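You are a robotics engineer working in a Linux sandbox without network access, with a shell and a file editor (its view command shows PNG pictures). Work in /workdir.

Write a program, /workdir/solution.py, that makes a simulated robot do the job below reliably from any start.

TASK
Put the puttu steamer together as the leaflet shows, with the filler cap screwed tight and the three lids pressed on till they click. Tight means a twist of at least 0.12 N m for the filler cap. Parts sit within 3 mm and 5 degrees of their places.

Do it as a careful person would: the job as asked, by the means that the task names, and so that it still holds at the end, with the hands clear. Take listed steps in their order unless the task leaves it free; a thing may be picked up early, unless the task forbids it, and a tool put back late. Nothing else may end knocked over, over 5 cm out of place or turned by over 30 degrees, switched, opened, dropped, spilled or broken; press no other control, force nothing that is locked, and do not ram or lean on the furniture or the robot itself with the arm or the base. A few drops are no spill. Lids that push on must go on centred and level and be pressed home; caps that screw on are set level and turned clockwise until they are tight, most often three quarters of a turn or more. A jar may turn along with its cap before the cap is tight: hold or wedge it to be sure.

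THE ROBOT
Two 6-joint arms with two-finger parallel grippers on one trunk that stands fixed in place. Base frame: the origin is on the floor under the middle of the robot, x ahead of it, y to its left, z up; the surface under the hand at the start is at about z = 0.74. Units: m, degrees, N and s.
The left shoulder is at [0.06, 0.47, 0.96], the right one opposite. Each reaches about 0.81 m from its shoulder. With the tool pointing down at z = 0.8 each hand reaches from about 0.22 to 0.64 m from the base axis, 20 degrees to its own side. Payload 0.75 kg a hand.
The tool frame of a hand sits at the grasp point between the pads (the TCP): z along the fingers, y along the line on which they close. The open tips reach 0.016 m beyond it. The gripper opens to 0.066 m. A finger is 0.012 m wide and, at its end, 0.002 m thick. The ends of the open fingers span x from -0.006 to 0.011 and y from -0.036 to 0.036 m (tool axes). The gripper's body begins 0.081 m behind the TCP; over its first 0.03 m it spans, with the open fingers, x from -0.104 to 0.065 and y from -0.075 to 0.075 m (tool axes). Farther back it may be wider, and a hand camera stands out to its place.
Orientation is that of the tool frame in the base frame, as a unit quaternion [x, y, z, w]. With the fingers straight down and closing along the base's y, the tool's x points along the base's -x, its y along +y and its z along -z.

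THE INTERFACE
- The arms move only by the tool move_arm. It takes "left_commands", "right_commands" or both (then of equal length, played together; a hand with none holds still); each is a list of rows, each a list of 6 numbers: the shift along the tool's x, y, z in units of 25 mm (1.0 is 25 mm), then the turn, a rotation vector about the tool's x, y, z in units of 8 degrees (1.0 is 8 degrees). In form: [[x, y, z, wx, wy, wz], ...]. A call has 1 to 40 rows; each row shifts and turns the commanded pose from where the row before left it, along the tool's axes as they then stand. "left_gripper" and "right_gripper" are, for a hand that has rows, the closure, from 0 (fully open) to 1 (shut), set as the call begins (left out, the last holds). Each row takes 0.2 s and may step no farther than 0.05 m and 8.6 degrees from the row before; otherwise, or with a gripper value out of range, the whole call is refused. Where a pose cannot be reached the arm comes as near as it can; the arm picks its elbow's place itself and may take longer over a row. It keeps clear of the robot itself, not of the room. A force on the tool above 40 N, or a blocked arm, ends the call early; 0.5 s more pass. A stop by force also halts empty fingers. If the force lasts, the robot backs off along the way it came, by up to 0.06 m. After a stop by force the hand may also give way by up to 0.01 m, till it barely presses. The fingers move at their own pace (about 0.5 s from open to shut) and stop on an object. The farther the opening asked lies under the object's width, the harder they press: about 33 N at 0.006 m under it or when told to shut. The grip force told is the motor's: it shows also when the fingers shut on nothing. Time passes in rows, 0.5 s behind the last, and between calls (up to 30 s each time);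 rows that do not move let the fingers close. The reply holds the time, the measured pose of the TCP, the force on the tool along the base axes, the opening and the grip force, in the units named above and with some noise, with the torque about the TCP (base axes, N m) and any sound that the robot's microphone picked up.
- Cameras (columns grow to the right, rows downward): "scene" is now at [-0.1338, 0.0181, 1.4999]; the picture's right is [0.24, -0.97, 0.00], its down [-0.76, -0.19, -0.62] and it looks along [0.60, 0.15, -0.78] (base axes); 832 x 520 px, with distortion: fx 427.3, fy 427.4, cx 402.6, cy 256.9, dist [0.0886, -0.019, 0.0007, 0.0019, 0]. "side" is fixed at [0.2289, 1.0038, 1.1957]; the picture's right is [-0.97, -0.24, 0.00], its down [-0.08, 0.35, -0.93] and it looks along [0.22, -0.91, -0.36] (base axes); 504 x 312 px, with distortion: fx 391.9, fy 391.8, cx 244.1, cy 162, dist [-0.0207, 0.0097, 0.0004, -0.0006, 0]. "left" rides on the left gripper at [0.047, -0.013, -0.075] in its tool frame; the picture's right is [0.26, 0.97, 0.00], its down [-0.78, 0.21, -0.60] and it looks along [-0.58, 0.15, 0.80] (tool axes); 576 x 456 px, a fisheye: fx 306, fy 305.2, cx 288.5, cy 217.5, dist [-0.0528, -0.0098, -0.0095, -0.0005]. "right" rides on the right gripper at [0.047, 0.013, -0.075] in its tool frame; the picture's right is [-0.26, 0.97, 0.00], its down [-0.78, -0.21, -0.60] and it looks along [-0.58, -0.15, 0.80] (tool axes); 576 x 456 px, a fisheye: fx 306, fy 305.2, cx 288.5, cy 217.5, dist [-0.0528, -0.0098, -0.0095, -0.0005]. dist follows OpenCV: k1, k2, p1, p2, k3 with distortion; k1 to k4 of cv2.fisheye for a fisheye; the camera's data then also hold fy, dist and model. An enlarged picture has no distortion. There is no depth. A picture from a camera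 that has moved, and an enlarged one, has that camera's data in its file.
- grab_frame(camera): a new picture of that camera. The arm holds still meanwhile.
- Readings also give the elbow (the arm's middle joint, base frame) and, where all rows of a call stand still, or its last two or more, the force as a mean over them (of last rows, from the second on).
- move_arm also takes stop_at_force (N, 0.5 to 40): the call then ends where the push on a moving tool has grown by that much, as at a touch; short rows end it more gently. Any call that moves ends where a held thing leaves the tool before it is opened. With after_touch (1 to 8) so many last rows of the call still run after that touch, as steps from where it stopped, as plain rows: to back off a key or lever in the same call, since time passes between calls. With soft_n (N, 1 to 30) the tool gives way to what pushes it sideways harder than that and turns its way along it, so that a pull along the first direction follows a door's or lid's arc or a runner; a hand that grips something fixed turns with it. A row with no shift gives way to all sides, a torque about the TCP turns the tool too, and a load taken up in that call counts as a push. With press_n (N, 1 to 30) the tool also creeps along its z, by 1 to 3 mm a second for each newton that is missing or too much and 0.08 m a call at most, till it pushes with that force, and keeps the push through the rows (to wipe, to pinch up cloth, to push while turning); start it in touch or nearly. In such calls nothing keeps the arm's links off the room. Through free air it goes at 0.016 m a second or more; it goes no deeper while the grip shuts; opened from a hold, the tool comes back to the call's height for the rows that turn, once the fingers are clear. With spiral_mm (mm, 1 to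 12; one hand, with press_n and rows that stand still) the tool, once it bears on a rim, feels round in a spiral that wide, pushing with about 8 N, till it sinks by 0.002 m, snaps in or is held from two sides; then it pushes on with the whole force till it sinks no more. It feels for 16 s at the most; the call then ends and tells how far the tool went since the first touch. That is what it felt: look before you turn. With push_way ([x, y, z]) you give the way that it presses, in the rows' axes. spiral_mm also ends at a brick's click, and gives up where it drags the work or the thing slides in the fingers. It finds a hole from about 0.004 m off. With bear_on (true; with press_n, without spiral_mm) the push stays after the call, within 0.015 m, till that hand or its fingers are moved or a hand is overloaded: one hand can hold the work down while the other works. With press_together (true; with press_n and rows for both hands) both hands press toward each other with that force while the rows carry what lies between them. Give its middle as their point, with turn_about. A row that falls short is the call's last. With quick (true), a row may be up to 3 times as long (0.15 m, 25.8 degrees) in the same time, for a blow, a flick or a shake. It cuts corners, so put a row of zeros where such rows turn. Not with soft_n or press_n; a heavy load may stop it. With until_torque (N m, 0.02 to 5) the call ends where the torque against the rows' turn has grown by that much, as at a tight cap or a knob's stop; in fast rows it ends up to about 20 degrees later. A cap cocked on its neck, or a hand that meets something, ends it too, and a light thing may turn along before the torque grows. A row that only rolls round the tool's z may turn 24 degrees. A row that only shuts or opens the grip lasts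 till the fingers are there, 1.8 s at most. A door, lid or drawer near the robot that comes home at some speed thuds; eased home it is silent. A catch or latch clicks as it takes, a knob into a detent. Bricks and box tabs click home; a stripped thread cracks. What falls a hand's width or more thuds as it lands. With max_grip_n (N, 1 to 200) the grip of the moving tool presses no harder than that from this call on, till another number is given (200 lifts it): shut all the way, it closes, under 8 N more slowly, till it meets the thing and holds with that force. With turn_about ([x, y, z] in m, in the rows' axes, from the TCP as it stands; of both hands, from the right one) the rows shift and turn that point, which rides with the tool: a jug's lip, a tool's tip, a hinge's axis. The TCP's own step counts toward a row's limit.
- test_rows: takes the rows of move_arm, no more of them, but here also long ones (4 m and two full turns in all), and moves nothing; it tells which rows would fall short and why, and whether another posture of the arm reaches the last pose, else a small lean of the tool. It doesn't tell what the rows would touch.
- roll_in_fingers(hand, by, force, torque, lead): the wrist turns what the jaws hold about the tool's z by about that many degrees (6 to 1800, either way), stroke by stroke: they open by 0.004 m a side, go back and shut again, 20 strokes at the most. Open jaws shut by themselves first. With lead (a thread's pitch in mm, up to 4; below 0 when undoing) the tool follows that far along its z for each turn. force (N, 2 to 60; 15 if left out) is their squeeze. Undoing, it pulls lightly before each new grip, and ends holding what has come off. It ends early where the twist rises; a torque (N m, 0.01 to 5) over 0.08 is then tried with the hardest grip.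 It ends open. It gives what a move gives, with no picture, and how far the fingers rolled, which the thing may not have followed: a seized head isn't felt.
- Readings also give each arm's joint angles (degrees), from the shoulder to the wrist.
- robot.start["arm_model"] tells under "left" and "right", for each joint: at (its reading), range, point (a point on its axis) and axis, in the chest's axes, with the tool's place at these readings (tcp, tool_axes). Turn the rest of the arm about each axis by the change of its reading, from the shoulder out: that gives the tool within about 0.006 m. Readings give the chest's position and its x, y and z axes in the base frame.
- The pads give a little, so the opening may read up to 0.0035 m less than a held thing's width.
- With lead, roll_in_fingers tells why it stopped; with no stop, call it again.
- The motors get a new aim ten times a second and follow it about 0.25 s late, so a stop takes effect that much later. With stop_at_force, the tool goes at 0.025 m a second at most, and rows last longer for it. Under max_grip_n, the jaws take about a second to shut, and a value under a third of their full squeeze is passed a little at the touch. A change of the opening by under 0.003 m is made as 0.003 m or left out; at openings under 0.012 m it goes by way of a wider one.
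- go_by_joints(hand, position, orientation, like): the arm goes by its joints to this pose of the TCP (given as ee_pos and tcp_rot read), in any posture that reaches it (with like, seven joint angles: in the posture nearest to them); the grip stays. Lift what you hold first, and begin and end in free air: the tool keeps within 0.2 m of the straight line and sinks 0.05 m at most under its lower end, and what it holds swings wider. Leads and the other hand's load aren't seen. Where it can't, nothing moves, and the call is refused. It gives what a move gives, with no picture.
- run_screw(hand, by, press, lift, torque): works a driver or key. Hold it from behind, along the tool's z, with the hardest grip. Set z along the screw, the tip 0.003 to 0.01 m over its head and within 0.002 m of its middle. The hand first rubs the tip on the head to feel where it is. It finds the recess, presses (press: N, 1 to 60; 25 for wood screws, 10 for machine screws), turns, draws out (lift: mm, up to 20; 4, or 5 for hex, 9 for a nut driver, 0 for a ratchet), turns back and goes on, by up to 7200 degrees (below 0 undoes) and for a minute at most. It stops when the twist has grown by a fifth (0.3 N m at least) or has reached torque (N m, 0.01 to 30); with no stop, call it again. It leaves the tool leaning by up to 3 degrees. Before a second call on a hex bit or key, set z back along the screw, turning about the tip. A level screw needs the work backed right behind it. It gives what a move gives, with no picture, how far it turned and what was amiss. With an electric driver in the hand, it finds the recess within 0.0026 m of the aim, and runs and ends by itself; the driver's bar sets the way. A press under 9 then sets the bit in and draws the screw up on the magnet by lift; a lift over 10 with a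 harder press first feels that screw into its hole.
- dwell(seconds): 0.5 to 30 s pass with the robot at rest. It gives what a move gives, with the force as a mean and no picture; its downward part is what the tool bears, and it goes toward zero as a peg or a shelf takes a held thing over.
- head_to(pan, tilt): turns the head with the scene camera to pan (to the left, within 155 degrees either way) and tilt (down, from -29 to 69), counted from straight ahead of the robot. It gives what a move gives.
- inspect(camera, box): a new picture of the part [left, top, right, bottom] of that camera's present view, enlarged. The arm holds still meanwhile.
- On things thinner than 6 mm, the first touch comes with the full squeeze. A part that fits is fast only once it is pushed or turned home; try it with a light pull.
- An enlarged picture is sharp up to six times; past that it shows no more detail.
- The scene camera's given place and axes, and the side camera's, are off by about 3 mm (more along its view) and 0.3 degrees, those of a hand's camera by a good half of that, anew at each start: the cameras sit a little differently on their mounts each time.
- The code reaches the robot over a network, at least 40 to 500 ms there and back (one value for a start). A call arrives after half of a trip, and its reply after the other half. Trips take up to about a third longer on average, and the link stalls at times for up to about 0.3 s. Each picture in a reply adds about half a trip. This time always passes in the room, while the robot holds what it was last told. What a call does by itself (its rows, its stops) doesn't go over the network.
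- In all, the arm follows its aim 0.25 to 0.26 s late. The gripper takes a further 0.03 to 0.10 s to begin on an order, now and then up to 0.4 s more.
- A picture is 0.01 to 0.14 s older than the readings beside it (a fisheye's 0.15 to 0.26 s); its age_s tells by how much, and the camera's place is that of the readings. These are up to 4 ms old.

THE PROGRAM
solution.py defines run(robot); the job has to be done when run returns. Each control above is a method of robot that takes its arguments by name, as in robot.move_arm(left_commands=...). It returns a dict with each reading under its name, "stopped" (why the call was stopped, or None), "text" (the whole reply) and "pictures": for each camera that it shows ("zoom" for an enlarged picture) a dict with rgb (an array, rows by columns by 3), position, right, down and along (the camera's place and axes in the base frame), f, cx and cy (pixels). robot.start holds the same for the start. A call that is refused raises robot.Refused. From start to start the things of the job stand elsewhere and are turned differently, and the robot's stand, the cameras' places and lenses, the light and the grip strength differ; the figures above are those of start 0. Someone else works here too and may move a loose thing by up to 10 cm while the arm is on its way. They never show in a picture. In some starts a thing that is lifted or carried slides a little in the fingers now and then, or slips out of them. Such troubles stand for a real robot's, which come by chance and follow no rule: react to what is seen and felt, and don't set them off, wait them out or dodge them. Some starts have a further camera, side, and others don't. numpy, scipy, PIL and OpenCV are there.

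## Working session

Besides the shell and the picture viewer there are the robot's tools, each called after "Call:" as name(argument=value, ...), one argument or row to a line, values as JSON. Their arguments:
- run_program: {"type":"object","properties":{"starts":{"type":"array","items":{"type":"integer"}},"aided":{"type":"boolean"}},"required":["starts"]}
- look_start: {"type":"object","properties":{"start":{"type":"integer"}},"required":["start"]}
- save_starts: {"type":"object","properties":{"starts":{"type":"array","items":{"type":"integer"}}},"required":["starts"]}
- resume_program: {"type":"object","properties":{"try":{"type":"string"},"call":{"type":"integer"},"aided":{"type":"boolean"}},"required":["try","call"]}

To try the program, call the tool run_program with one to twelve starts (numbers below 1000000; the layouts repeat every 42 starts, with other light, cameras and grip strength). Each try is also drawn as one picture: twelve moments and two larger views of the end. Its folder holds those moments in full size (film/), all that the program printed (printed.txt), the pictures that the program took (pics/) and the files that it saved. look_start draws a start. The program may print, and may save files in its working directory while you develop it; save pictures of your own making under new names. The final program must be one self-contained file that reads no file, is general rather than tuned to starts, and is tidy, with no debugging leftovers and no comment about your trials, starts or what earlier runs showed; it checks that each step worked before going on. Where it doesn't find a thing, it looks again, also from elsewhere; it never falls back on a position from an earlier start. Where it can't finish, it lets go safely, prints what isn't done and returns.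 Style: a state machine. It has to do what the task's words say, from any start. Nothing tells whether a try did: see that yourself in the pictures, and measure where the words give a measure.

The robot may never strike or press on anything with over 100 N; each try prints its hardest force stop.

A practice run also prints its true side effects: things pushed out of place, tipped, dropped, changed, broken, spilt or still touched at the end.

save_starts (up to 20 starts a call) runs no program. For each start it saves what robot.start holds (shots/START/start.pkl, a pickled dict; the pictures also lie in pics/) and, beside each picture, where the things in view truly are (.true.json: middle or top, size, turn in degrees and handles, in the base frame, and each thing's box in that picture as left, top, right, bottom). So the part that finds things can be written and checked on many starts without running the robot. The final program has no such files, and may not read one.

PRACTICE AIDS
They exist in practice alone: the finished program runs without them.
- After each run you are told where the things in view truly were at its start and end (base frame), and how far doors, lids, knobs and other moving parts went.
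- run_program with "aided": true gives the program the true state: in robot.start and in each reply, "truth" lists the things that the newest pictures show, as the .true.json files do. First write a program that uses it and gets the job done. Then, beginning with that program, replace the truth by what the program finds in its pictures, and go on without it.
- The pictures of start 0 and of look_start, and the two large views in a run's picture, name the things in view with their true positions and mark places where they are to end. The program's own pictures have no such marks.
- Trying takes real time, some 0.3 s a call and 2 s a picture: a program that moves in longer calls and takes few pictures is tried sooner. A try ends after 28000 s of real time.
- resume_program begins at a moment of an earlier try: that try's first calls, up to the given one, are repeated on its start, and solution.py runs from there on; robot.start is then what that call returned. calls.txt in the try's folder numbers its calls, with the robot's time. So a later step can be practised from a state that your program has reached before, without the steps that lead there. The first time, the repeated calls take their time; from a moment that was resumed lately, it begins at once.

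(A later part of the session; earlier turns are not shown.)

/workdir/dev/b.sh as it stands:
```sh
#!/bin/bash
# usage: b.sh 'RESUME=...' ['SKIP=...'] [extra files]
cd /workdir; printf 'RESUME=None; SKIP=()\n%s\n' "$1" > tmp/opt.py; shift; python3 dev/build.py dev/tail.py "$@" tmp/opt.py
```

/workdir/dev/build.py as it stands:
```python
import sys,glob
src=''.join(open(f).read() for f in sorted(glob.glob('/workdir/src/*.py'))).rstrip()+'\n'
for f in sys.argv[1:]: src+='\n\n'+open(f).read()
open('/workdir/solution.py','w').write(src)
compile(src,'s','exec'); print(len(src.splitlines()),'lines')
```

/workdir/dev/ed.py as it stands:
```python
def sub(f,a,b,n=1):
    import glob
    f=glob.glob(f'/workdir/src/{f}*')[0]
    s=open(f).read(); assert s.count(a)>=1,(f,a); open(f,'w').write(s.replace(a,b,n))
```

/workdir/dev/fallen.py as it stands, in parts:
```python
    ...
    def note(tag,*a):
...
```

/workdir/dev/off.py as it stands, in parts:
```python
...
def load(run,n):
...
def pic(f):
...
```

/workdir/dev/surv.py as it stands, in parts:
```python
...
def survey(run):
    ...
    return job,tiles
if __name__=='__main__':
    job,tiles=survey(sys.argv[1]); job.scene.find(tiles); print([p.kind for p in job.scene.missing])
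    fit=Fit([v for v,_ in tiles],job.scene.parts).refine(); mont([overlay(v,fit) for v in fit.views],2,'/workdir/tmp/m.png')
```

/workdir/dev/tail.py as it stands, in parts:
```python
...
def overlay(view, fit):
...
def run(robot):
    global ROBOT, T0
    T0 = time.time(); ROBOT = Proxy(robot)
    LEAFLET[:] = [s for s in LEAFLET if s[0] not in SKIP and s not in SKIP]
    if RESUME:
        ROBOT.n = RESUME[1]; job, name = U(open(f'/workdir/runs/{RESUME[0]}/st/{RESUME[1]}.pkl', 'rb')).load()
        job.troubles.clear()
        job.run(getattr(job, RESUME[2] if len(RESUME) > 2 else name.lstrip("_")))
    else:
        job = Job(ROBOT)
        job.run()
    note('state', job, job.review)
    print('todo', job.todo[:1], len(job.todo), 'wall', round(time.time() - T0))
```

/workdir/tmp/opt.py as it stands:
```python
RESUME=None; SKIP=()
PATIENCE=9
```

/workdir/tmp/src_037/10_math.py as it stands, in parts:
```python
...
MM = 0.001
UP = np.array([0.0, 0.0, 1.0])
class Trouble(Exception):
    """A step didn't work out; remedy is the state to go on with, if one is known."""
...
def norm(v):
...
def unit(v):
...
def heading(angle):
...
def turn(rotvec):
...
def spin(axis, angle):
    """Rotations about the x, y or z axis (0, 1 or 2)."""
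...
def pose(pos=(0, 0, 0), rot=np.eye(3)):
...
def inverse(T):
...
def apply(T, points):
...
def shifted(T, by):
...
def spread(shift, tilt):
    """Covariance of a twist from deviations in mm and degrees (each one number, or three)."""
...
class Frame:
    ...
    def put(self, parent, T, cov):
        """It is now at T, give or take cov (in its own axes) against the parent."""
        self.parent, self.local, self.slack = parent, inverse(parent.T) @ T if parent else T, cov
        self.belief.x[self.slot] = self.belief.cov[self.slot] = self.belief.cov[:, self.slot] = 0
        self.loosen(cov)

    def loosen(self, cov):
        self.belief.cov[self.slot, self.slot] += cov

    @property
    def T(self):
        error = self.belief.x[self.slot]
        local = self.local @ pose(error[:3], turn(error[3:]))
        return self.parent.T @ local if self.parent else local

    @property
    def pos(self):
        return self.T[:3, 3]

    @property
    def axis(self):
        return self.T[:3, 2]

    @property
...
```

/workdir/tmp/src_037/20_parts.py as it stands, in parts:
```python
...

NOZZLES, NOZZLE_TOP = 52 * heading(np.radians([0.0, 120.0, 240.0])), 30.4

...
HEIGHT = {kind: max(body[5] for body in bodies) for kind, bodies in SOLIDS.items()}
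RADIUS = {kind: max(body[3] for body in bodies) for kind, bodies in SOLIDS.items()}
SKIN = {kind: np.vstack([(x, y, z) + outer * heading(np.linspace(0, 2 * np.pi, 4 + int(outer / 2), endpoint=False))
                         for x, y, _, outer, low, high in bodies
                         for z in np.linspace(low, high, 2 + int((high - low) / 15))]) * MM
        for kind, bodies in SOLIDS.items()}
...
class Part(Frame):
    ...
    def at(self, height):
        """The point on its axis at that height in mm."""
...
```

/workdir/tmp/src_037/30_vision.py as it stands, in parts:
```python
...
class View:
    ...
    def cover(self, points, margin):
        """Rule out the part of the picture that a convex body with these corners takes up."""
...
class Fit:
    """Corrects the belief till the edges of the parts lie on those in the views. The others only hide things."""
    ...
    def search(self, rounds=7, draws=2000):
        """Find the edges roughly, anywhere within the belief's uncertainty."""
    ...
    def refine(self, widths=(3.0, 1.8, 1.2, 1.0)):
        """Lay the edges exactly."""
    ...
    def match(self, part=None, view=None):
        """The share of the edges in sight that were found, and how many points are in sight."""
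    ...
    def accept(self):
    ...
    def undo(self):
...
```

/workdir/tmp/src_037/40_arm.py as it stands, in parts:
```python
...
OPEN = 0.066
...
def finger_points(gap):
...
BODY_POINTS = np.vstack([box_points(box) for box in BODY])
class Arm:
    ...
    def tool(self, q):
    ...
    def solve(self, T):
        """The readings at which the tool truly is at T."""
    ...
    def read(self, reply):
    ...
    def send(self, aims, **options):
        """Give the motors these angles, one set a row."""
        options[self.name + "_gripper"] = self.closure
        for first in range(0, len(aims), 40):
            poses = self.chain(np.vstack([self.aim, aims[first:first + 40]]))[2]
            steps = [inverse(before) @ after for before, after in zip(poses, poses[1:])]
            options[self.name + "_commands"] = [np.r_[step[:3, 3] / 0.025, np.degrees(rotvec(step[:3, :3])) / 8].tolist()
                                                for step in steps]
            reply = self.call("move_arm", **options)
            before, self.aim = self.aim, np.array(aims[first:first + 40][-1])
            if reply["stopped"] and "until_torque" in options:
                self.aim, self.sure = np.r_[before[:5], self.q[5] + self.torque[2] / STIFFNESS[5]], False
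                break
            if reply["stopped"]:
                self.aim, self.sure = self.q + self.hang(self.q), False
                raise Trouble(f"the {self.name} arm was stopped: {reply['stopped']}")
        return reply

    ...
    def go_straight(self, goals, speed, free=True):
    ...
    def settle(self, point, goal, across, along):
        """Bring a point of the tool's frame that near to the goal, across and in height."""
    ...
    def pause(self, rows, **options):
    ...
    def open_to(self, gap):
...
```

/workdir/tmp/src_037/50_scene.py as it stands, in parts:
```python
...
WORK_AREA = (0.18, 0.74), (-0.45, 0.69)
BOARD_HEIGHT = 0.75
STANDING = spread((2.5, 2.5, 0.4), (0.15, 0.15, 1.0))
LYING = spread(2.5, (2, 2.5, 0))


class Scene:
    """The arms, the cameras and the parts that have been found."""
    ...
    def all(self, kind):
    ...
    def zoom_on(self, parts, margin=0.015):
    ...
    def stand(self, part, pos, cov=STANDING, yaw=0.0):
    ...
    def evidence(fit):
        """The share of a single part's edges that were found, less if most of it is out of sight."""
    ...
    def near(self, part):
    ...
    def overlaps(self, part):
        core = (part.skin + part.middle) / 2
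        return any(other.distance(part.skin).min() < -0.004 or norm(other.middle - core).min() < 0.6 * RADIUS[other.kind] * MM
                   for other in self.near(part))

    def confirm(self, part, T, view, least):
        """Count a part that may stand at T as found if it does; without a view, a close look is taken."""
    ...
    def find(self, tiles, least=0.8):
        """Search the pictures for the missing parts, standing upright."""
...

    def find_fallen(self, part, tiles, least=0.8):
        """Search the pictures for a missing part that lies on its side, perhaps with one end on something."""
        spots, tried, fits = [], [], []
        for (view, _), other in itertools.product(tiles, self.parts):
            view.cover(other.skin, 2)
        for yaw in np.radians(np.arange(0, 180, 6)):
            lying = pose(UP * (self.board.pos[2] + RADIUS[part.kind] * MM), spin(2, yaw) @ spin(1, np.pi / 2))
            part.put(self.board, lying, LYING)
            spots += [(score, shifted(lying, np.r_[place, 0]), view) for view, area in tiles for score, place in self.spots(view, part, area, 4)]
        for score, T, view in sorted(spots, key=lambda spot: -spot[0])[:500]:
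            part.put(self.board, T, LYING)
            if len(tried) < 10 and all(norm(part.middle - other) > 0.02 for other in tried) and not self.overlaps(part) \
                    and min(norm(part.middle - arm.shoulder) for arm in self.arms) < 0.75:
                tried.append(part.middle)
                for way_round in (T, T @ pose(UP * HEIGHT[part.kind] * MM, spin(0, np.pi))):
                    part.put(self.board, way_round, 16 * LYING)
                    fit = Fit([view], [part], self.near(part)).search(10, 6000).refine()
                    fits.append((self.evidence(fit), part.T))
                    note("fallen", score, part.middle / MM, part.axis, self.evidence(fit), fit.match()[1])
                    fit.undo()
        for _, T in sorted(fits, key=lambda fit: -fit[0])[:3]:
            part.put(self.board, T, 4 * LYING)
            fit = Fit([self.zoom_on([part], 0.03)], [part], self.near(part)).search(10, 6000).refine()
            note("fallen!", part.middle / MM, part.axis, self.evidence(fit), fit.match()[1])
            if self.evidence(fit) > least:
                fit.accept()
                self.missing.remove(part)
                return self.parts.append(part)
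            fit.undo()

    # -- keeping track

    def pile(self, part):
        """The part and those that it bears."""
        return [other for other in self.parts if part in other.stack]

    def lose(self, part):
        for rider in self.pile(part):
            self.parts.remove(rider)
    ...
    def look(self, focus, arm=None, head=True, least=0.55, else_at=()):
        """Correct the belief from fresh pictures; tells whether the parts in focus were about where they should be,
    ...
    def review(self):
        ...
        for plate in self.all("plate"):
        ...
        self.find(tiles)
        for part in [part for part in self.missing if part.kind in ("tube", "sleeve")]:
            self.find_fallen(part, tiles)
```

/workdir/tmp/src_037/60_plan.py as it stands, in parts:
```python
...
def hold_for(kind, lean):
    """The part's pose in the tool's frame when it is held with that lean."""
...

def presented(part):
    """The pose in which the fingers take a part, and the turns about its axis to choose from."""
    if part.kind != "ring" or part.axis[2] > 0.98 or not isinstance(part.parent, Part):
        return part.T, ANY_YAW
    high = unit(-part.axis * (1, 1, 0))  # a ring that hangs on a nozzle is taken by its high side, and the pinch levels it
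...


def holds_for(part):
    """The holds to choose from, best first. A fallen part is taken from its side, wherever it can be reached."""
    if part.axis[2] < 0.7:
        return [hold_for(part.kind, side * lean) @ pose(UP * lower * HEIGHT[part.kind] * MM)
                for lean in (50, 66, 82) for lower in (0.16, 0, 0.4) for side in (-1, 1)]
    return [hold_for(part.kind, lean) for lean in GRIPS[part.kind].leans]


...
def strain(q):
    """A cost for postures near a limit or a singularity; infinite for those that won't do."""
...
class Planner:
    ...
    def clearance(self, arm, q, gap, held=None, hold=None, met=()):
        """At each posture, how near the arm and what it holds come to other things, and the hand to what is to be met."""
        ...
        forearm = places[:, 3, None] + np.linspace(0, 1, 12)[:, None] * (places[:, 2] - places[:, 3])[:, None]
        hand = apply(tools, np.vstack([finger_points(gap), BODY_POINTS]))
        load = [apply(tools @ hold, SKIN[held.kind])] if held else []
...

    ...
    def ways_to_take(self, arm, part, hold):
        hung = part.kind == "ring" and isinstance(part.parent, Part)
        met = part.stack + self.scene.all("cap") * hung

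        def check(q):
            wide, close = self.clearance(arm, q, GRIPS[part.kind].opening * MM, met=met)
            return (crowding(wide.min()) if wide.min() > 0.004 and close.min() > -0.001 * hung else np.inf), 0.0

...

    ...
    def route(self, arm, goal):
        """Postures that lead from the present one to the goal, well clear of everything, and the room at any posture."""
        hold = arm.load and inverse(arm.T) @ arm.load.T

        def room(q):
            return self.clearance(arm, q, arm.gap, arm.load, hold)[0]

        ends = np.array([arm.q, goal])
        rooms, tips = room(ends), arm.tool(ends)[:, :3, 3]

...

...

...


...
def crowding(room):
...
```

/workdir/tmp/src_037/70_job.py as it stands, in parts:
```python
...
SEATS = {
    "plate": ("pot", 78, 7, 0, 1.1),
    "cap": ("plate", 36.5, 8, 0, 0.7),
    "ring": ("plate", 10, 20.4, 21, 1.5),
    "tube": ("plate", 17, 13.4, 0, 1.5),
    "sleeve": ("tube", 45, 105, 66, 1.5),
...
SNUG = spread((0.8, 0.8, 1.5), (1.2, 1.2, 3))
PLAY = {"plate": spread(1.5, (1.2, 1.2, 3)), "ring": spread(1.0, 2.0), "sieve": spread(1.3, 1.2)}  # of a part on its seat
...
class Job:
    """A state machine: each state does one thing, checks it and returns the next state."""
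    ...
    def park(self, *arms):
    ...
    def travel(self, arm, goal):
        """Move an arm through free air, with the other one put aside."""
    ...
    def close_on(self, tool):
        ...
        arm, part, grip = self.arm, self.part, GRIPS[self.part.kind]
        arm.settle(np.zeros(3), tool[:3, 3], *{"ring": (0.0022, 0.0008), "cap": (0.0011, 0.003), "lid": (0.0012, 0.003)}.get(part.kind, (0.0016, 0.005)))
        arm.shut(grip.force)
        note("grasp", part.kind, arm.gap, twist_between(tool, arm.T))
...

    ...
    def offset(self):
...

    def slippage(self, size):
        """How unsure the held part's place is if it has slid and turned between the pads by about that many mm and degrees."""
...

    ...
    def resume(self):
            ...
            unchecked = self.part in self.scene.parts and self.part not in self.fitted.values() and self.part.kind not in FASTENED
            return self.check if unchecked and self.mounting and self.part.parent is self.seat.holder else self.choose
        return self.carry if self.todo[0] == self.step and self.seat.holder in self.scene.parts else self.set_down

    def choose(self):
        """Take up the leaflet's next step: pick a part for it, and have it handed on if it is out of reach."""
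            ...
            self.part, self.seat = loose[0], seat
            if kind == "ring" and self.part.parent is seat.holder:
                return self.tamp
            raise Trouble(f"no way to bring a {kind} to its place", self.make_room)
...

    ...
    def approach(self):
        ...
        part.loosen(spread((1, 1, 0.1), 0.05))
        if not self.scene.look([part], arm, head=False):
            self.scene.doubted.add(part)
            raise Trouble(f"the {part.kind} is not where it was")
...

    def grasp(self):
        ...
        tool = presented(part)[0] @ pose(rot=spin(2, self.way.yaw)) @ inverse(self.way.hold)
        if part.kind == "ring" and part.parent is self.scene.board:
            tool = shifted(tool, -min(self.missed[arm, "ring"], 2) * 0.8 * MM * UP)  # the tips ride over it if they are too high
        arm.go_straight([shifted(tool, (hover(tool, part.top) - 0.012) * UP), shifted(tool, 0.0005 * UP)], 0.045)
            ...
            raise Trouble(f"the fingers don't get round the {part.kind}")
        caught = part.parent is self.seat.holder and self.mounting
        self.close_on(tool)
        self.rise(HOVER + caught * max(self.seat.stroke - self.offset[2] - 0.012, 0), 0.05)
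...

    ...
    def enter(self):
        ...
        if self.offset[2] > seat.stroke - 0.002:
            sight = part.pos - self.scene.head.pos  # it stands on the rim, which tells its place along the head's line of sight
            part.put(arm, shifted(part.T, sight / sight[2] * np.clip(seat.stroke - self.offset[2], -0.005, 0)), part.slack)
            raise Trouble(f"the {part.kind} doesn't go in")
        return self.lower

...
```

```bash
cd /workdir; cat dev/topple.py; cat dev/fallen.py; cat dev/l.sh; cat > tmp/e.py <<'EOF'
import sys; sys.path.insert(0,'dev')
from ed import sub
# A: long first rows
sub('40','''        options[self.name + "_gripper"] = self.closure
''','''        options[self.name + "_gripper"] = self.closure
        aims = np.vstack([np.linspace(self.aim, aims[0], 2 + int(abs(aims[0] - self.aim)[:5].sum() / 0.07))[1:-1], aims])
''')
# B: fingers that move during the flight
sub('60','''        hand = apply(tools, np.vstack([finger_points(gap), BODY_POINTS]))''','''        hand = apply(tools, np.vstack([finger_points(one) for one in np.atleast_1d(gap)] + [BODY_POINTS]))''')
sub('60','''        hold = arm.load and inverse(arm.T) @ arm.load.T

        def room(q):
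            return self.clearance(arm, q, arm.gap, arm.load, hold)[0]
''','''        hold = arm.load and inverse(arm.T) @ arm.load.T
        gaps = arm.gap if arm.load else (arm.gap, OPEN * (1 - arm.closure))  # the fingers may move on the way

        def room(q):
            return self.clearance(arm, q, gaps, arm.load, hold)[0]
''')
# C: dropped parts
s=open('src/50_scene.py').read()
a=s.index('    def find_fallen('); b=s.index('    # -- keeping track')
s=s[:a]+'''    def find_lying(self, part, bearer, tiles, tilts, least=0.8):
        """Search the pictures for a missing part that lies on the bearer with one of these tilts, perhaps against something."""
        floor = bearer.pos[2] if bearer is self.board else bearer.at(PLATE_TOP)[2]
        rolls = part.kind in ("tube", "sleeve")
        spots, tried, fits = [], [], []
        for tilt in tilts:
            for yaw in range(0, 180 if rolls else 360, 6 if tilt > 45 else 30 if tilt else 360):
                rot = spin(2, np.radians(yaw)) @ spin(1, np.radians(tilt))
                lying = pose(UP * (floor - (SKIN[part.kind] @ rot[2]).min()), rot)
                part.put(bearer, lying, LYING)
                spots += [(score, shifted(lying, np.r_[place, 0]), view)
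                          for view, area in tiles for score, place in self.spots(view, part, area, 4)]
        for score, T, view in sorted(spots, key=lambda spot: -spot[0])[:500]:
            part.put(bearer, T, LYING)
            if len(tried) < 10 and all(norm(part.middle - other) > 0.02 for other in tried) and not self.overlaps(part) \\
                    and min(norm(part.middle - arm.shoulder) for arm in self.arms) < 0.75:
                tried.append(part.middle)
                for way_round in [T] + [T @ pose(UP * HEIGHT[part.kind] * MM, spin(0, np.pi))] * rolls:
                    part.put(bearer, way_round, 16 * LYING)
                    fit = Fit([view], [part], self.near(part)).search(10, 6000).refine()
                    fits.append((self.evidence(fit), part.T))
                    note("fallen", score, part.middle / MM, part.axis, self.evidence(fit), fit.match()[1])
                    fit.undo()
        for _, T in sorted(fits, key=lambda fit: -fit[0])[:3]:
            part.put(bearer, T, 4 * LYING)
            fit = Fit([self.zoom_on([part], 0.03)], [part], self.near(part)).search(10, 6000).refine()
            note("fallen!", part.middle / MM, part.axis, self.evidence(fit), fit.match()[1])
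            if self.evidence(fit) > least and not self.overlaps(part):
                fit.accept()
                self.missing.remove(part)
                return self.parts.append(part)
            fit.undo()

    def find_dropped(self, tiles):
        """Search for the missing parts in the ways that they may lie after a fall, on the plate and then on the board."""
        for plate, part in itertools.product(self.all("plate"), list(self.missing)):
            if part.kind in TILTS_ON_PLATE:
                over_plate = self.zoom_on([plate], 0.03), np.add.outer(plate.pos[:2], (-0.1, 0.1))
                self.find_lying(part, plate, [over_plate], TILTS_ON_PLATE[part.kind])
        for (view, _), other in itertools.product(tiles, self.parts):
            view.cover(other.skin, 2)
        for part in list(self.missing):
            self.find_lying(part, self.board, tiles, TILTS_ON_BOARD.get(part.kind, ()))

'''+s[b:]
s=s.replace('''        for part in [part for part in self.missing if part.kind in ("tube", "sleeve")]:
            self.find_fallen(part, tiles)
''','''        self.find_dropped(tiles)
''')
s=s.replace('''LYING = spread(2.5, (2, 2.5, 0))
''','''LYING = spread(2.5, (2, 2.5, 0))
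TILTS_ON_BOARD = {"ring": (18, 38), "tube": (90,), "sleeve": (90,), "sieve": (97,), "lid": (15,)}  # of a dropped part, degrees
TILTS_ON_PLATE = {"cap": (0,), "ring": (0, 22, 40), "lid": (0, 20)}
''')
s=s.replace('''                   for other in self.near(part))

    def confirm''','''                   for other in self.near(part) if other not in part.stack and other not in getattr(part.parent, "stack", ()))

    def confirm''').replace(''' if other not in part.stack and other not in getattr(part.parent, "stack", ()))''',''' if other not in part.stack)''')
open('src/50_scene.py','w').write(s)
sub('20','NOZZLES, NOZZLE_TOP = 52 * heading(np.radians([0.0, 120.0, 240.0])), 30.4','NOZZLES, NOZZLE_TOP, PLATE_TOP = 52 * heading(np.radians([0.0, 120.0, 240.0])), 30.4, 10')
sub('60','''def presented(part):
    """The pose in which the fingers take a part, and the turns about its axis to choose from."""
    if part.kind != "ring" or part.axis[2] > 0.98 or not isinstance(part.parent, Part):
''','''def hung(part):
    """Whether it is a ring that lies round a nozzle."""
    return part.kind == "ring" and isinstance(part.parent, Part) \\
        and norm((apply(part.parent.T, NOZZLES * MM) - part.middle)[:, :2]).min() < 0.012


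def presented(part):
    """The pose in which the fingers take a part, and the turns about its axis to choose from."""
    if part.axis[2] > 0.98 or not hung(part):
''')
sub('60','''        hung = part.kind == "ring" and isinstance(part.parent, Part)
        met = part.stack + self.scene.all("cap") * hung
''','''        met, leeway = (part.stack + self.scene.all("cap"), 0.001) if hung(part) else (part.stack, 0)
''')
sub('60','close.min() > -0.001 * hung else','close.min() > -leeway else')
sub('60','''    if part.axis[2] < 0.7:
        return [hold_for(part.kind, side * lean) @ pose(UP * lower * HEIGHT[part.kind] * MM)
                for lean in (50, 66, 82) for lower in (0.16, 0, 0.4) for side in (-1, 1)]
''','''    if fallen(part) and part.kind == "sieve":  # its knob lies so low that only the very tips get round it
        return [shifted(hold_for("sieve", side * lean), 7.5 * MM * UP) for lean in (74, 86, 62) for side in (-1, 1)]
    if fallen(part):
        return [hold_for(part.kind, side * lean) @ pose(UP * lower * HEIGHT[part.kind] * MM)
                for lean in (50, 66, 82) for lower in (0.16, 0, 0.4) for side in (-1, 1)]
''')
sub('60','''def hung(part):''','''def fallen(part):
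    return part.kind != "ring" and part.axis[2] < 0.7


def hung(part):''')
sub('70','''        arm.settle(np.zeros(3), tool[:3, 3], *{"ring": (0.0022, 0.0008), "cap": (0.0011, 0.003), "lid": (0.0012, 0.003)}.get(part.kind, (0.0016, 0.005)))
''','''        across, along = {"ring": (2.2, 0.8), "cap": (1.1, 3), "lid": (1.2, 3)}.get(part.kind, (1.6, 1.2 if fallen(part) else 5))
        arm.settle(np.zeros(3), tool[:3, 3], across * MM, along * MM)
''')
sub('70','''        if part.kind == "ring" and part.parent is self.scene.board:
            tool''','''        if part.kind == "ring" and not hung(part):
            tool''')
sub('70','''            if kind == "ring" and self.part.parent is seat.holder:
''','''            if kind == "ring" and self.caught:
''')
sub('70','''            return self.check if unchecked and self.mounting and self.part.parent is self.seat.holder else self.choose''',
'''            return self.check if unchecked and self.caught else self.choose''')
sub('70','''    @property
    def threaded(self):''','''    @property
    def caught(self):
        """Whether the part has been let go on its seat or on the way down to it."""
        return self.mounting and self.part.parent is self.seat.holder and norm(self.offset[:2]) < 0.012

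    @property
    def threaded(self):''')
sub('70','''        caught = part.parent is self.seat.holder and self.mounting
''','''        caught = self.caught
''')
sub('70','''        if not self.scene.look([part], arm, head=False):
''','''        dropped = self.troubles[self.step] and part.parent is self.scene.board
        if not self.scene.look([part], arm, head=False, else_at=[self.sighted(-BOARD_THICKNESS)] if dropped else ()):
''')
sub('70','''            sight = part.pos - self.scene.head.pos  # it stands on the rim, which tells its place along the head's line of sight
            part.put(arm, shifted(part.T, sight / sight[2] * np.clip(seat.stroke - self.offset[2], -0.005, 0)), part.slack)
''','''            part.put(arm, self.sighted(np.clip(seat.stroke - self.offset[2], -0.005, 0)), part.slack)  # it stands on the rim
''')
sub('70','''    def slippage(self, size):''','''    def sighted(self, higher):
        """The part's pose if it is that much higher than thought, on the same line of sight from the head."""
        sight = self.part.pos - self.scene.head.pos
        return shifted(self.part.T, higher * sight / sight[2])

    def slippage(self, size):''')
sub('50','BOARD_HEIGHT = 0.75\n','BOARD_HEIGHT, BOARD_THICKNESS = 0.75, 0.012\n')
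EOF
python3 tmp/e.py; sed -i 's/^    if tag == .state.:$/    if tag == "state":/' dev/tail.py; sed -i 's/        job.troubles.clear()/        job.troubles.clear(); job.missed = getattr(job, "missed", Counter())/' dev/tail.py; grep -n "overlaps" -A4 src/50_scene.py | head -20
```

```text
TOPPLED = []
_carry = Job.carry
def carry(self):
    arm, part = self.arm, self.part
    if part.kind == 'tube' and len(TOPPLED) < 3 and self.step not in TOPPLED and part.axis[2] > .9:
        TOPPLED.append(self.step)
        rnd = np.random.default_rng(int(abs(part.pos[1]) * 1e5))
        for k in range(40):
            a = rnd.uniform(0, 2 * np.pi); R = turn(np.radians(32) * heading(a))
            end = part.pos + 0.16 * unit((R @ UP) * (1, 1, 0))
            if end[0] > .58: continue
            M = pose(part.pos, R) @ pose(-part.pos)
            legs = arm.legs(shifted(M @ arm.T, -.012 * UP))
            if legs and self.planner.clearance(arm, legs[0], OPEN, part, self.hold, [part])[0].min() > .004: break
        else: return _carry(self)
        arm.follow(legs, .07); arm.open_to(OPEN); arm.pause(8); note('TOPPLE', np.degrees(a))
        raise Trouble('toppled on purpose')
    return _carry(self)
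Job.carry = carry
SEATS['tube'] = ('plate', 10, 20.4, 0, 1.5)
exec(open('/workdir/dev/off.py').read())
for run,n,z in (('033_start1',59,68),('033_start1',145,156),('033_start47',63,73),('033_start53',66,80)):
    job=replay(run,n); sc=job.scene; P=pics_of(run); t0=time.time()
    j2=load(run,min(int(f.split('/')[-1][:-4]) for f in glob.glob(f'/workdir/runs/{run}/st/*.pkl') if int(f.split('/')[-1][:-4])>z)); 
    for a,b in zip(sc.arms,j2.scene.arms): a.q,a.gap=b.q,b.gap
    ff=Scene.find_fallen
    def find_fallen(part,tiles):
        ROBOT.inspect=lambda **k:{'pictures':{'zoom':pic(P[z])}}
        ff(sc,part,tiles)
    sc.find_fallen=find_fallen
    _n=note
    def note(tag,*a):
        if tag.startswith('fallen') and (a[-2]>.6 or '!' in tag): print(' ',tag,*[round(x,2) if isinstance(x,float) else x for x in a])
    print(run,n); sc.review(); print('  missing',len(sc.missing),'%.0fs'%(time.time()-t0))
#!/bin/bash
# l.sh run [exclude-regex]
grep -v "confirm\|followed\|settle\|state .*\(carry\|align\|enter\|lower\|release\|check\|grasp\|approach\)${2:+\\|$2}" /workdir/runs/$1*/log.txt | cut -c1-${W:-170}
111:    def overlaps(self, part):
112-        core = (part.skin + part.middle) / 2
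113-        return any(other.distance(part.skin).min() < -0.004 or norm(other.middle - core).min() < 0.6 * RADIUS[other.kind] * MM
114-                   for other in self.near(part) if other not in part.stack)
115-
--
119:        if self.overlaps(part):
120-            return False
121-        view = view or self.zoom_on([part])
122-        fit = Fit([view], [part], self.near(part)).search().refine()
123-        found, evidence = part.T, self.evidence(fit)
--
159:                        and not self.overlaps(wanted[0]):
160-                    places.append(place)
161-                    fits.append(self.fit_standing(view, wanted[0], place) + (view,))
162-                    if sum(fit[0] > 0.9 for fit in fits) == len(wanted):
163-                        break
--
183:            if len(tried) < 10 and all(norm(part.middle - other) > 0.02 for other in tried) and not self.overlaps(part) \
184-                    and min(norm(part.middle - arm.shoulder) for arm in self.arms) < 0.75:
```

```bash
cd /workdir; cat > tmp/e.py <<'EOF'
import sys; sys.path.insert(0,'dev')
from ed import sub
sub('60','''            return (crowding(wide.min()) if wide.min() > 0.004 and close.min() > -leeway else np.inf), 0.0
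''','''            room = min(wide.min(), close.min()) if among_nozzles else wide.min()
            return (crowding(room) if wide.min() > 0.004 and close.min() > -leeway else np.inf), 0.0
''')
sub('60','''if hung(part) else (part.stack, 0)
''','''if hung(part) else (part.stack, 0)
        among_nozzles = part.kind in ("ring", "lid") and part.parent in self.scene.all("plate") and not hung(part)
''')
sub('50','''    # -- pictures
''','''    def on_board(self, part):
        return abs(part.pos[2] - self.board.pos[2]) < 0.003 and part.axis[2] > 0.99

    # -- pictures
''')
sub('70','if abs(part.pos[2] - scene.board.pos[2]) < 0.003])','if scene.on_board(part)])')
sub('70','''        dropped = self.troubles[self.step] and part.parent is self.scene.board
        if not self.scene.look([part], arm, head=False, else_at=[self.sighted(-BOARD_THICKNESS)] if dropped else ()):
''','''        beside_board = [self.sighted(-BOARD_THICKNESS)] if self.troubles[self.step] and self.scene.on_board(part) else ()
        if not self.scene.look([part], arm, head=False, else_at=beside_board):
''')
EOF
python3 tmp/e.py; cat > tmp/t.py <<'EOF'
exec(open('/workdir/dev/surv.py').read().split("if __name__")[0])
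_n=note
def note(tag,*a):
    if tag.startswith('fallen'): print(' ',tag,*[round(x,2) if isinstance(x,float) else x for x in a])
job,tiles=survey('037_start115'); sc=job.scene; sc.find(tiles)
pot,plate,cap=[sc.all(k)[0] for k in('pot','plate','cap')]
sc.stand(pot,pot.pos+(-.004,0,0))
plate.put(pot,pose(pot.pos+.078*UP,spin(2,np.radians(-80+90))),PLAY['plate']); cap.put(plate,pose(plate.pos+.0365*UP),SNUG)
rings=sc.all('ring'); 
ns=sorted(NOZZLES,key=lambda n:-apply(plate.T,n*MM)@(1,-1,0))
for r,n in zip(rings[:2],ns): r.put(plate,plate.T@pose((n+10*UP)*MM),PLAY['ring'])
sc.lose(rings[2]); ring=rings[2]
z=pic('/workdir/runs/037_start115/pics/744_zoom.png'); sc.robot.inspect=lambda **k:{'pictures':{'zoom':z}}
print(sc.look([plate],least=.7), plate.pos, np.degrees(plate.yaw))
t=time.time(); sc.find_dropped([]); print(time.time()-t, [p.kind for p in sc.missing], ring.middle*1000, ring.axis, hung(ring))
v=sc.zoom_on([plate]); fit=Fit([v],sc.parts).refine(); fit.undo(); cv2.imwrite('/workdir/tmp/m.png',cv2.resize(overlay(v,fit)[60:460,200:640],None,fx=2,fy=2,interpolation=cv2.INTER_NEAREST))
job.fitted={('plate',0):plate,('cap',0):cap,('ring',0):rings[0],('ring',1):rings[1]}; job.board_area=1; job.nozzles=ns
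sc.doubted=set(); print(job.choose().__name__, job.way.cost, np.degrees(job.way.q[0]), np.degrees(job.way.yaw), sc.left.tool(job.way.q[0]).round(3), job.planner.clearance(sc.left,job.way.q,.018,met=ring.stack))
EOF
python3 tmp/t.py
```

```text
True [0.48 0.17 0.83] 9.498674059374213
  fallen 0.88 [420.7  177.73 855.76] [-0.23 -0.29  0.93] 0.98 218
  fallen 0.79 [520.28 286.06 851.68] [0.7  0.01 0.71] 0.83 234
  fallen 0.78 [516.67 271.92 855.43] [0.7  0.01 0.71] 0.88 235
  fallen 0.69 [529.42  78.77 861.51] [0.69 0.02 0.72] 1.0 243
  fallen 0.54 [455.6  121.64 856.23] [-0.62 -0.05  0.78] 0.43 196
  fallen 0.52 [528.01 243.05 858.12] [0.69 0.02 0.72] 0.92 235
  fallen 0.5 [522.66 178.66 856.75] [-0.53 -0.17  0.83] 0.49 166
  fallen 0.48 [525.31 217.6  858.14] [0.57 0.4  0.72] 0.49 217
  fallen 0.46 [574.78  67.53 865.  ] [-0.38 -0.42  0.83] 0.55 197
  fallen 0.44 [379.79 160.97 855.25] [0.77 0.06 0.64] 0.68 226
  fallen! [530.58  78.91 860.38] [0.69 0.02 0.72] 1.0 242
2.655616521835327 [] [530.58  78.91 860.38] [0.69 0.02 0.72] FalseTraceback (most recent call last):
  File "/workdir/tmp/t.py", line 18, in <module>
    sc.doubted=set(); print(job.choose().__name__, job.way.cost, np.degrees(job.way.q[0]), np.degrees(job.way.yaw), sc.left.tool(job.way.q[0]).round(3), job.planner.clearance(sc.left,job.way.q,.018,met=ring.stack))
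                            ~~~~~~~~~~^^
  File "/workdir/src/70_job.py", line 323, in choose
    relay = self.relay(scene.right, part, seat) or not plans and self.relay(scene.left, part, seat)
                                                                 ~~~~~~~~~~^^^^^^^^^^^^^^^^^^^^^^^^
  File "/workdir/src/70_job.py", line 359, in relay
    for tried, spot in enumerate(self.free_spots(arm, part)):
                                 ~~~~~~~~~~~~~~~^^^^^^^^^^^
  File "/workdir/src/70_job.py", line 340, in free_spots
    if cv2.pointPolygonTest(self.board_area, (x, y), True) > 0.012])
       ~~~~~~~~~~~~~~~~~~~~^^^^^^^^^^^^^^^^^^^^^^^^^^^^^^^
cv2.error: OpenCV(4.12.0) /io/opencv/modules/imgproc/src/geometry.cpp:105: error: (-215:Assertion failed) total >= 0 && (depth == CV_32S || depth == CV_32F) in function 'pointPolygonTest'
```

View /workdir/tmp/m.png

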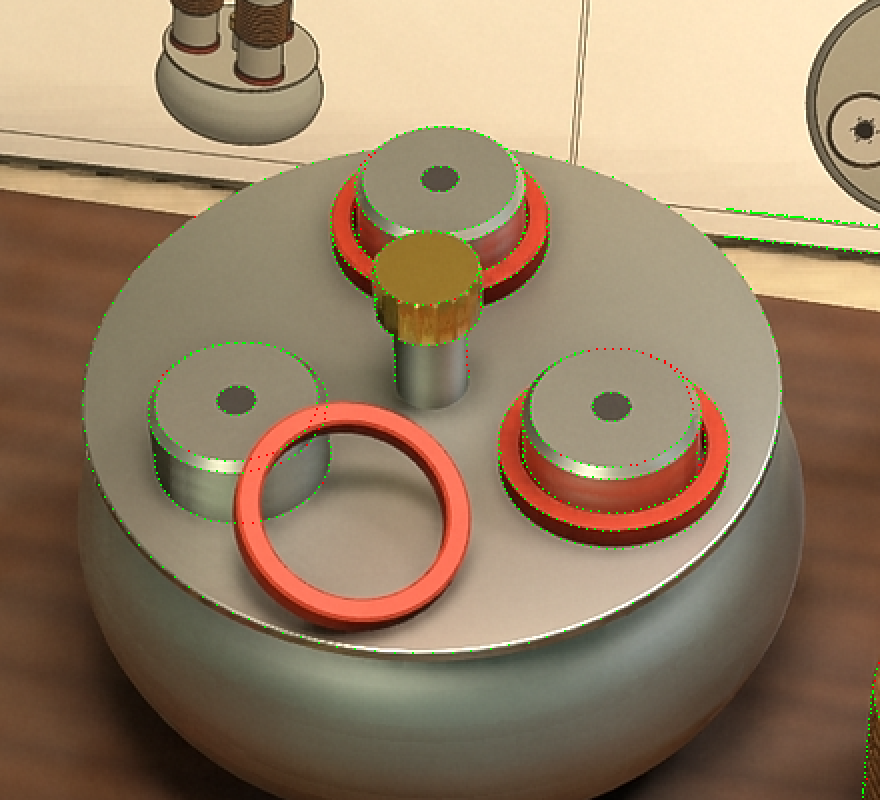

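```bash
cd /workdir; cat > tmp/e.py <<'EOF'
import sys; sys.path.insert(0,'dev')
from ed import sub
sub('50','''    def find_lying(self,''','''    def may_lie(self, part):
        """Whether the part's pose makes sense: in reach, on its bearer, clear of the others and, if flat, not seen edge on."""
        edge_on = HEIGHT[part.kind] < 30 and part.axis @ unit(self.head.pos - part.pos) < 0.35
        borne = part.parent is self.board or norm((part.middle - part.parent.pos)[:2]) < RADIUS[part.parent.kind] * MM
        in_reach = min(norm(part.middle - arm.shoulder) for arm in self.arms) < 0.75
        return in_reach and borne and not edge_on and not self.overlaps(part)

    def find_lying(self,''')
sub('50',''' and not self.overlaps(part) \\
                    and min(norm(part.middle - arm.shoulder) for arm in self.arms) < 0.75:
''',''' and self.may_lie(part):
''')
sub('50','''            if self.evidence(fit) > least and not self.overlaps(part):''','''            if self.evidence(fit) > least and self.may_lie(part):''')
sub('50','''                    fits.append((self.evidence(fit), part.T))
''','''                    fits.append((self.evidence(fit) * self.may_lie(part), part.T))
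''')
EOF
python3 tmp/e.py; sed -i 's/job.board_area=1/job.board_area=np.array([[.3,-.2],[.6,-.2],[.6,.55],[.3,.55]],np.float32)/' tmp/t.py; python3 tmp/t.py
```

```text
True [0.48 0.17 0.83] 9.498674059374213
  fallen 0.88 [420.7  177.73 855.76] [-0.23 -0.29  0.93] 0.98 218
  fallen 0.54 [455.6  121.64 856.23] [-0.62 -0.05  0.78] 0.43 196
  fallen 0.5 [522.66 178.66 856.75] [-0.53 -0.17  0.83] 0.49 166
  fallen 0.36 [400.61 172.53 875.77] [-0.37  0.07  0.93] 0.64 224
  fallen 0.34 [544.17 224.69 843.22] [0.69 0.02 0.72] 0.81 154
  fallen 0.33 [452.55 121.09 854.52] [0.04 0.01 1.  ] 0.62 215
  fallen 0.3 [520.24 258.26 854.36] [0.65 0.01 0.76] 0.73 197
  fallen 0.29 [482.98 161.46 867.43] [0.05 0.83 0.56] 0.53 171
  fallen 0.29 [460.19 122.34 846.61] [ 0.01 -0.    1.  ] 0.98 164
  fallen 0.27 [477.13 180.72 870.37] [ 0.33 -0.77  0.54] 0.4 174
  fallen! [420.29 177.6  856.23] [-0.23 -0.29  0.93] 0.98 218
2.4083738327026367 [] [420.29 177.6  856.23] [-0.23 -0.29  0.93] False
approach 3.798231441273227 [-46.66  43.57  69.46  22.8   71.58  25.8 ] 40.0 [[-0.19  0.95  0.23  0.44]
 [ 0.95  0.12  0.29  0.17]
 [ 0.25  0.28 -0.93  0.88]
 [ 0.    0.    0.    1.  ]] (array([0.01, 0.01, 0.02, 0.03]), array([0.01, 0.01, 0.02, 0.03]))
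```

View /workdir/tmp/m.png

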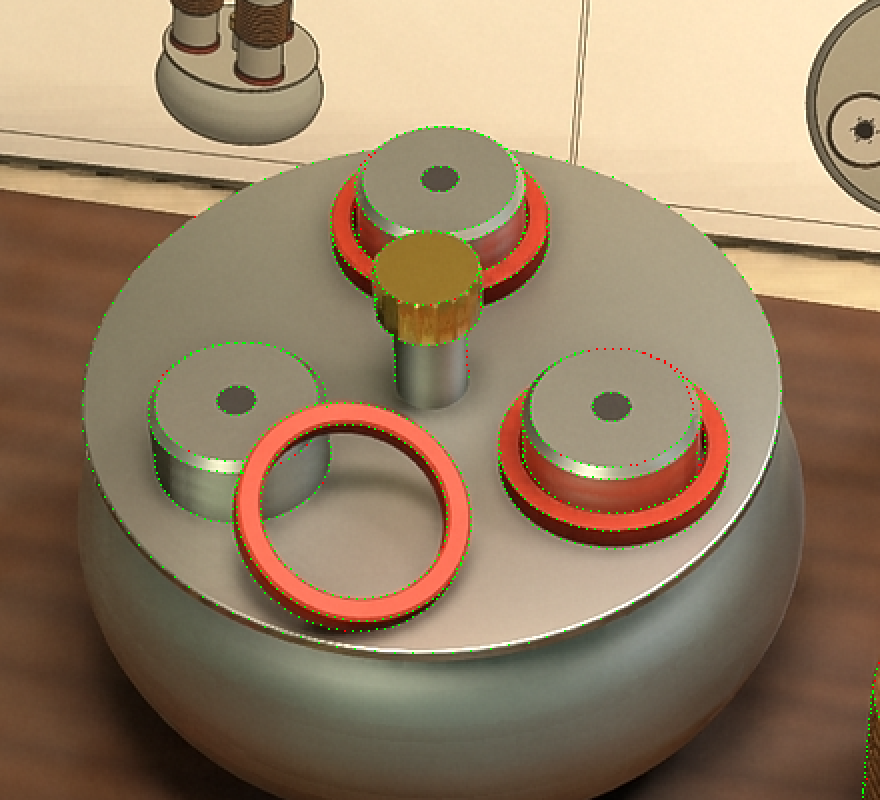

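```bash
cd /workdir; cat > dev/drops.py <<'EOF'
DROPPED = []
_run = run
def run(robot):
    global SKIP, RND
    RND = np.random.default_rng(int(abs(robot.start['left_ee_pos'][1] + robot.start['right_ee_pos'][2]) * 1e4))
    if SCENARIO(robot) == 'ring': SKIP = ('tube', 'sleeve', 'sieve', 'lid')
    else:
        SKIP = ('cap', 'ring', 'sleeve', 'lid'); SEATS['tube'] = ('plate', 10, 20.4, 0, 1.5)
    Job.finish = lambda self: self.park(*self.scene.arms)
    _run(robot)
SCENARIO = lambda robot: 'ring' if RND.random() < .5 else 'sieve'
_align, _carry = Job.align, Job.carry
def drop(self):
    DROPPED.append(self.step); self.arm.open_to(0.04); self.arm.pause(6); note('DROP', self.part.pos / MM)
    raise Trouble('dropped on purpose')
def align(self):
    if self.part.kind == 'ring' and self.step not in DROPPED and self.mounting:
        plate = self.seat.holder
        for _ in range(30):
            by = RND.uniform(.012, .05) * heading(np.array(RND.uniform(0, 6.28)))
            if norm((self.part.pos + by - plate.pos)[:2]) < .068: break
        self.arm.go_straight([shifted(self.arm.T, by + .006 * UP)], .07); drop(self)
    return _align(self)
def carry(self):
    if self.part.kind == 'sieve' and self.step not in DROPPED and self.mounting:
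        arm = self.arm; DROPPED.append(self.step)
        for _ in range(60):
            spot = np.array([RND.uniform(.33, .55), RND.uniform(.33, .5), self.scene.board.pos[2] + RND.uniform(.03, .12)])
            M = pose(spot, turn(np.radians(RND.uniform(10, 25)) * heading(np.array(RND.uniform(0, 6.28))))) @ pose(-self.part.pos)
            q = arm.solve(M @ arm.T)
            if np.isfinite(strain(q)) and self.planner.clearance(arm, q[None], .04, self.part, self.hold)[0][0] > .028:
                self.travel(arm, q); drop(self)
    return _carry(self)
Job.align, Job.carry = align, carry
EOF
timeout 300 python3 dev/mock.py 0.05 8 2>&1 | tail -5; dev/b.sh "PATIENCE=9" dev/drops.py
```

```text
           ^^^^^^
  File "/workdir/src/10_math.py", line 146, in T
    local = self.local @ pose(error[:3], turn(error[3:]))
            ~~~~~~~~~~~^~~~~~~~~~~~~~~~~~~~~~~~~~~~~~~~~~
ValueError: matmul: Input operand 0 does not have enough dimensions (has 0, gufunc core with signature (n?,k),(k,m?)->(n?,m?) requires 1)
2194 lines
```

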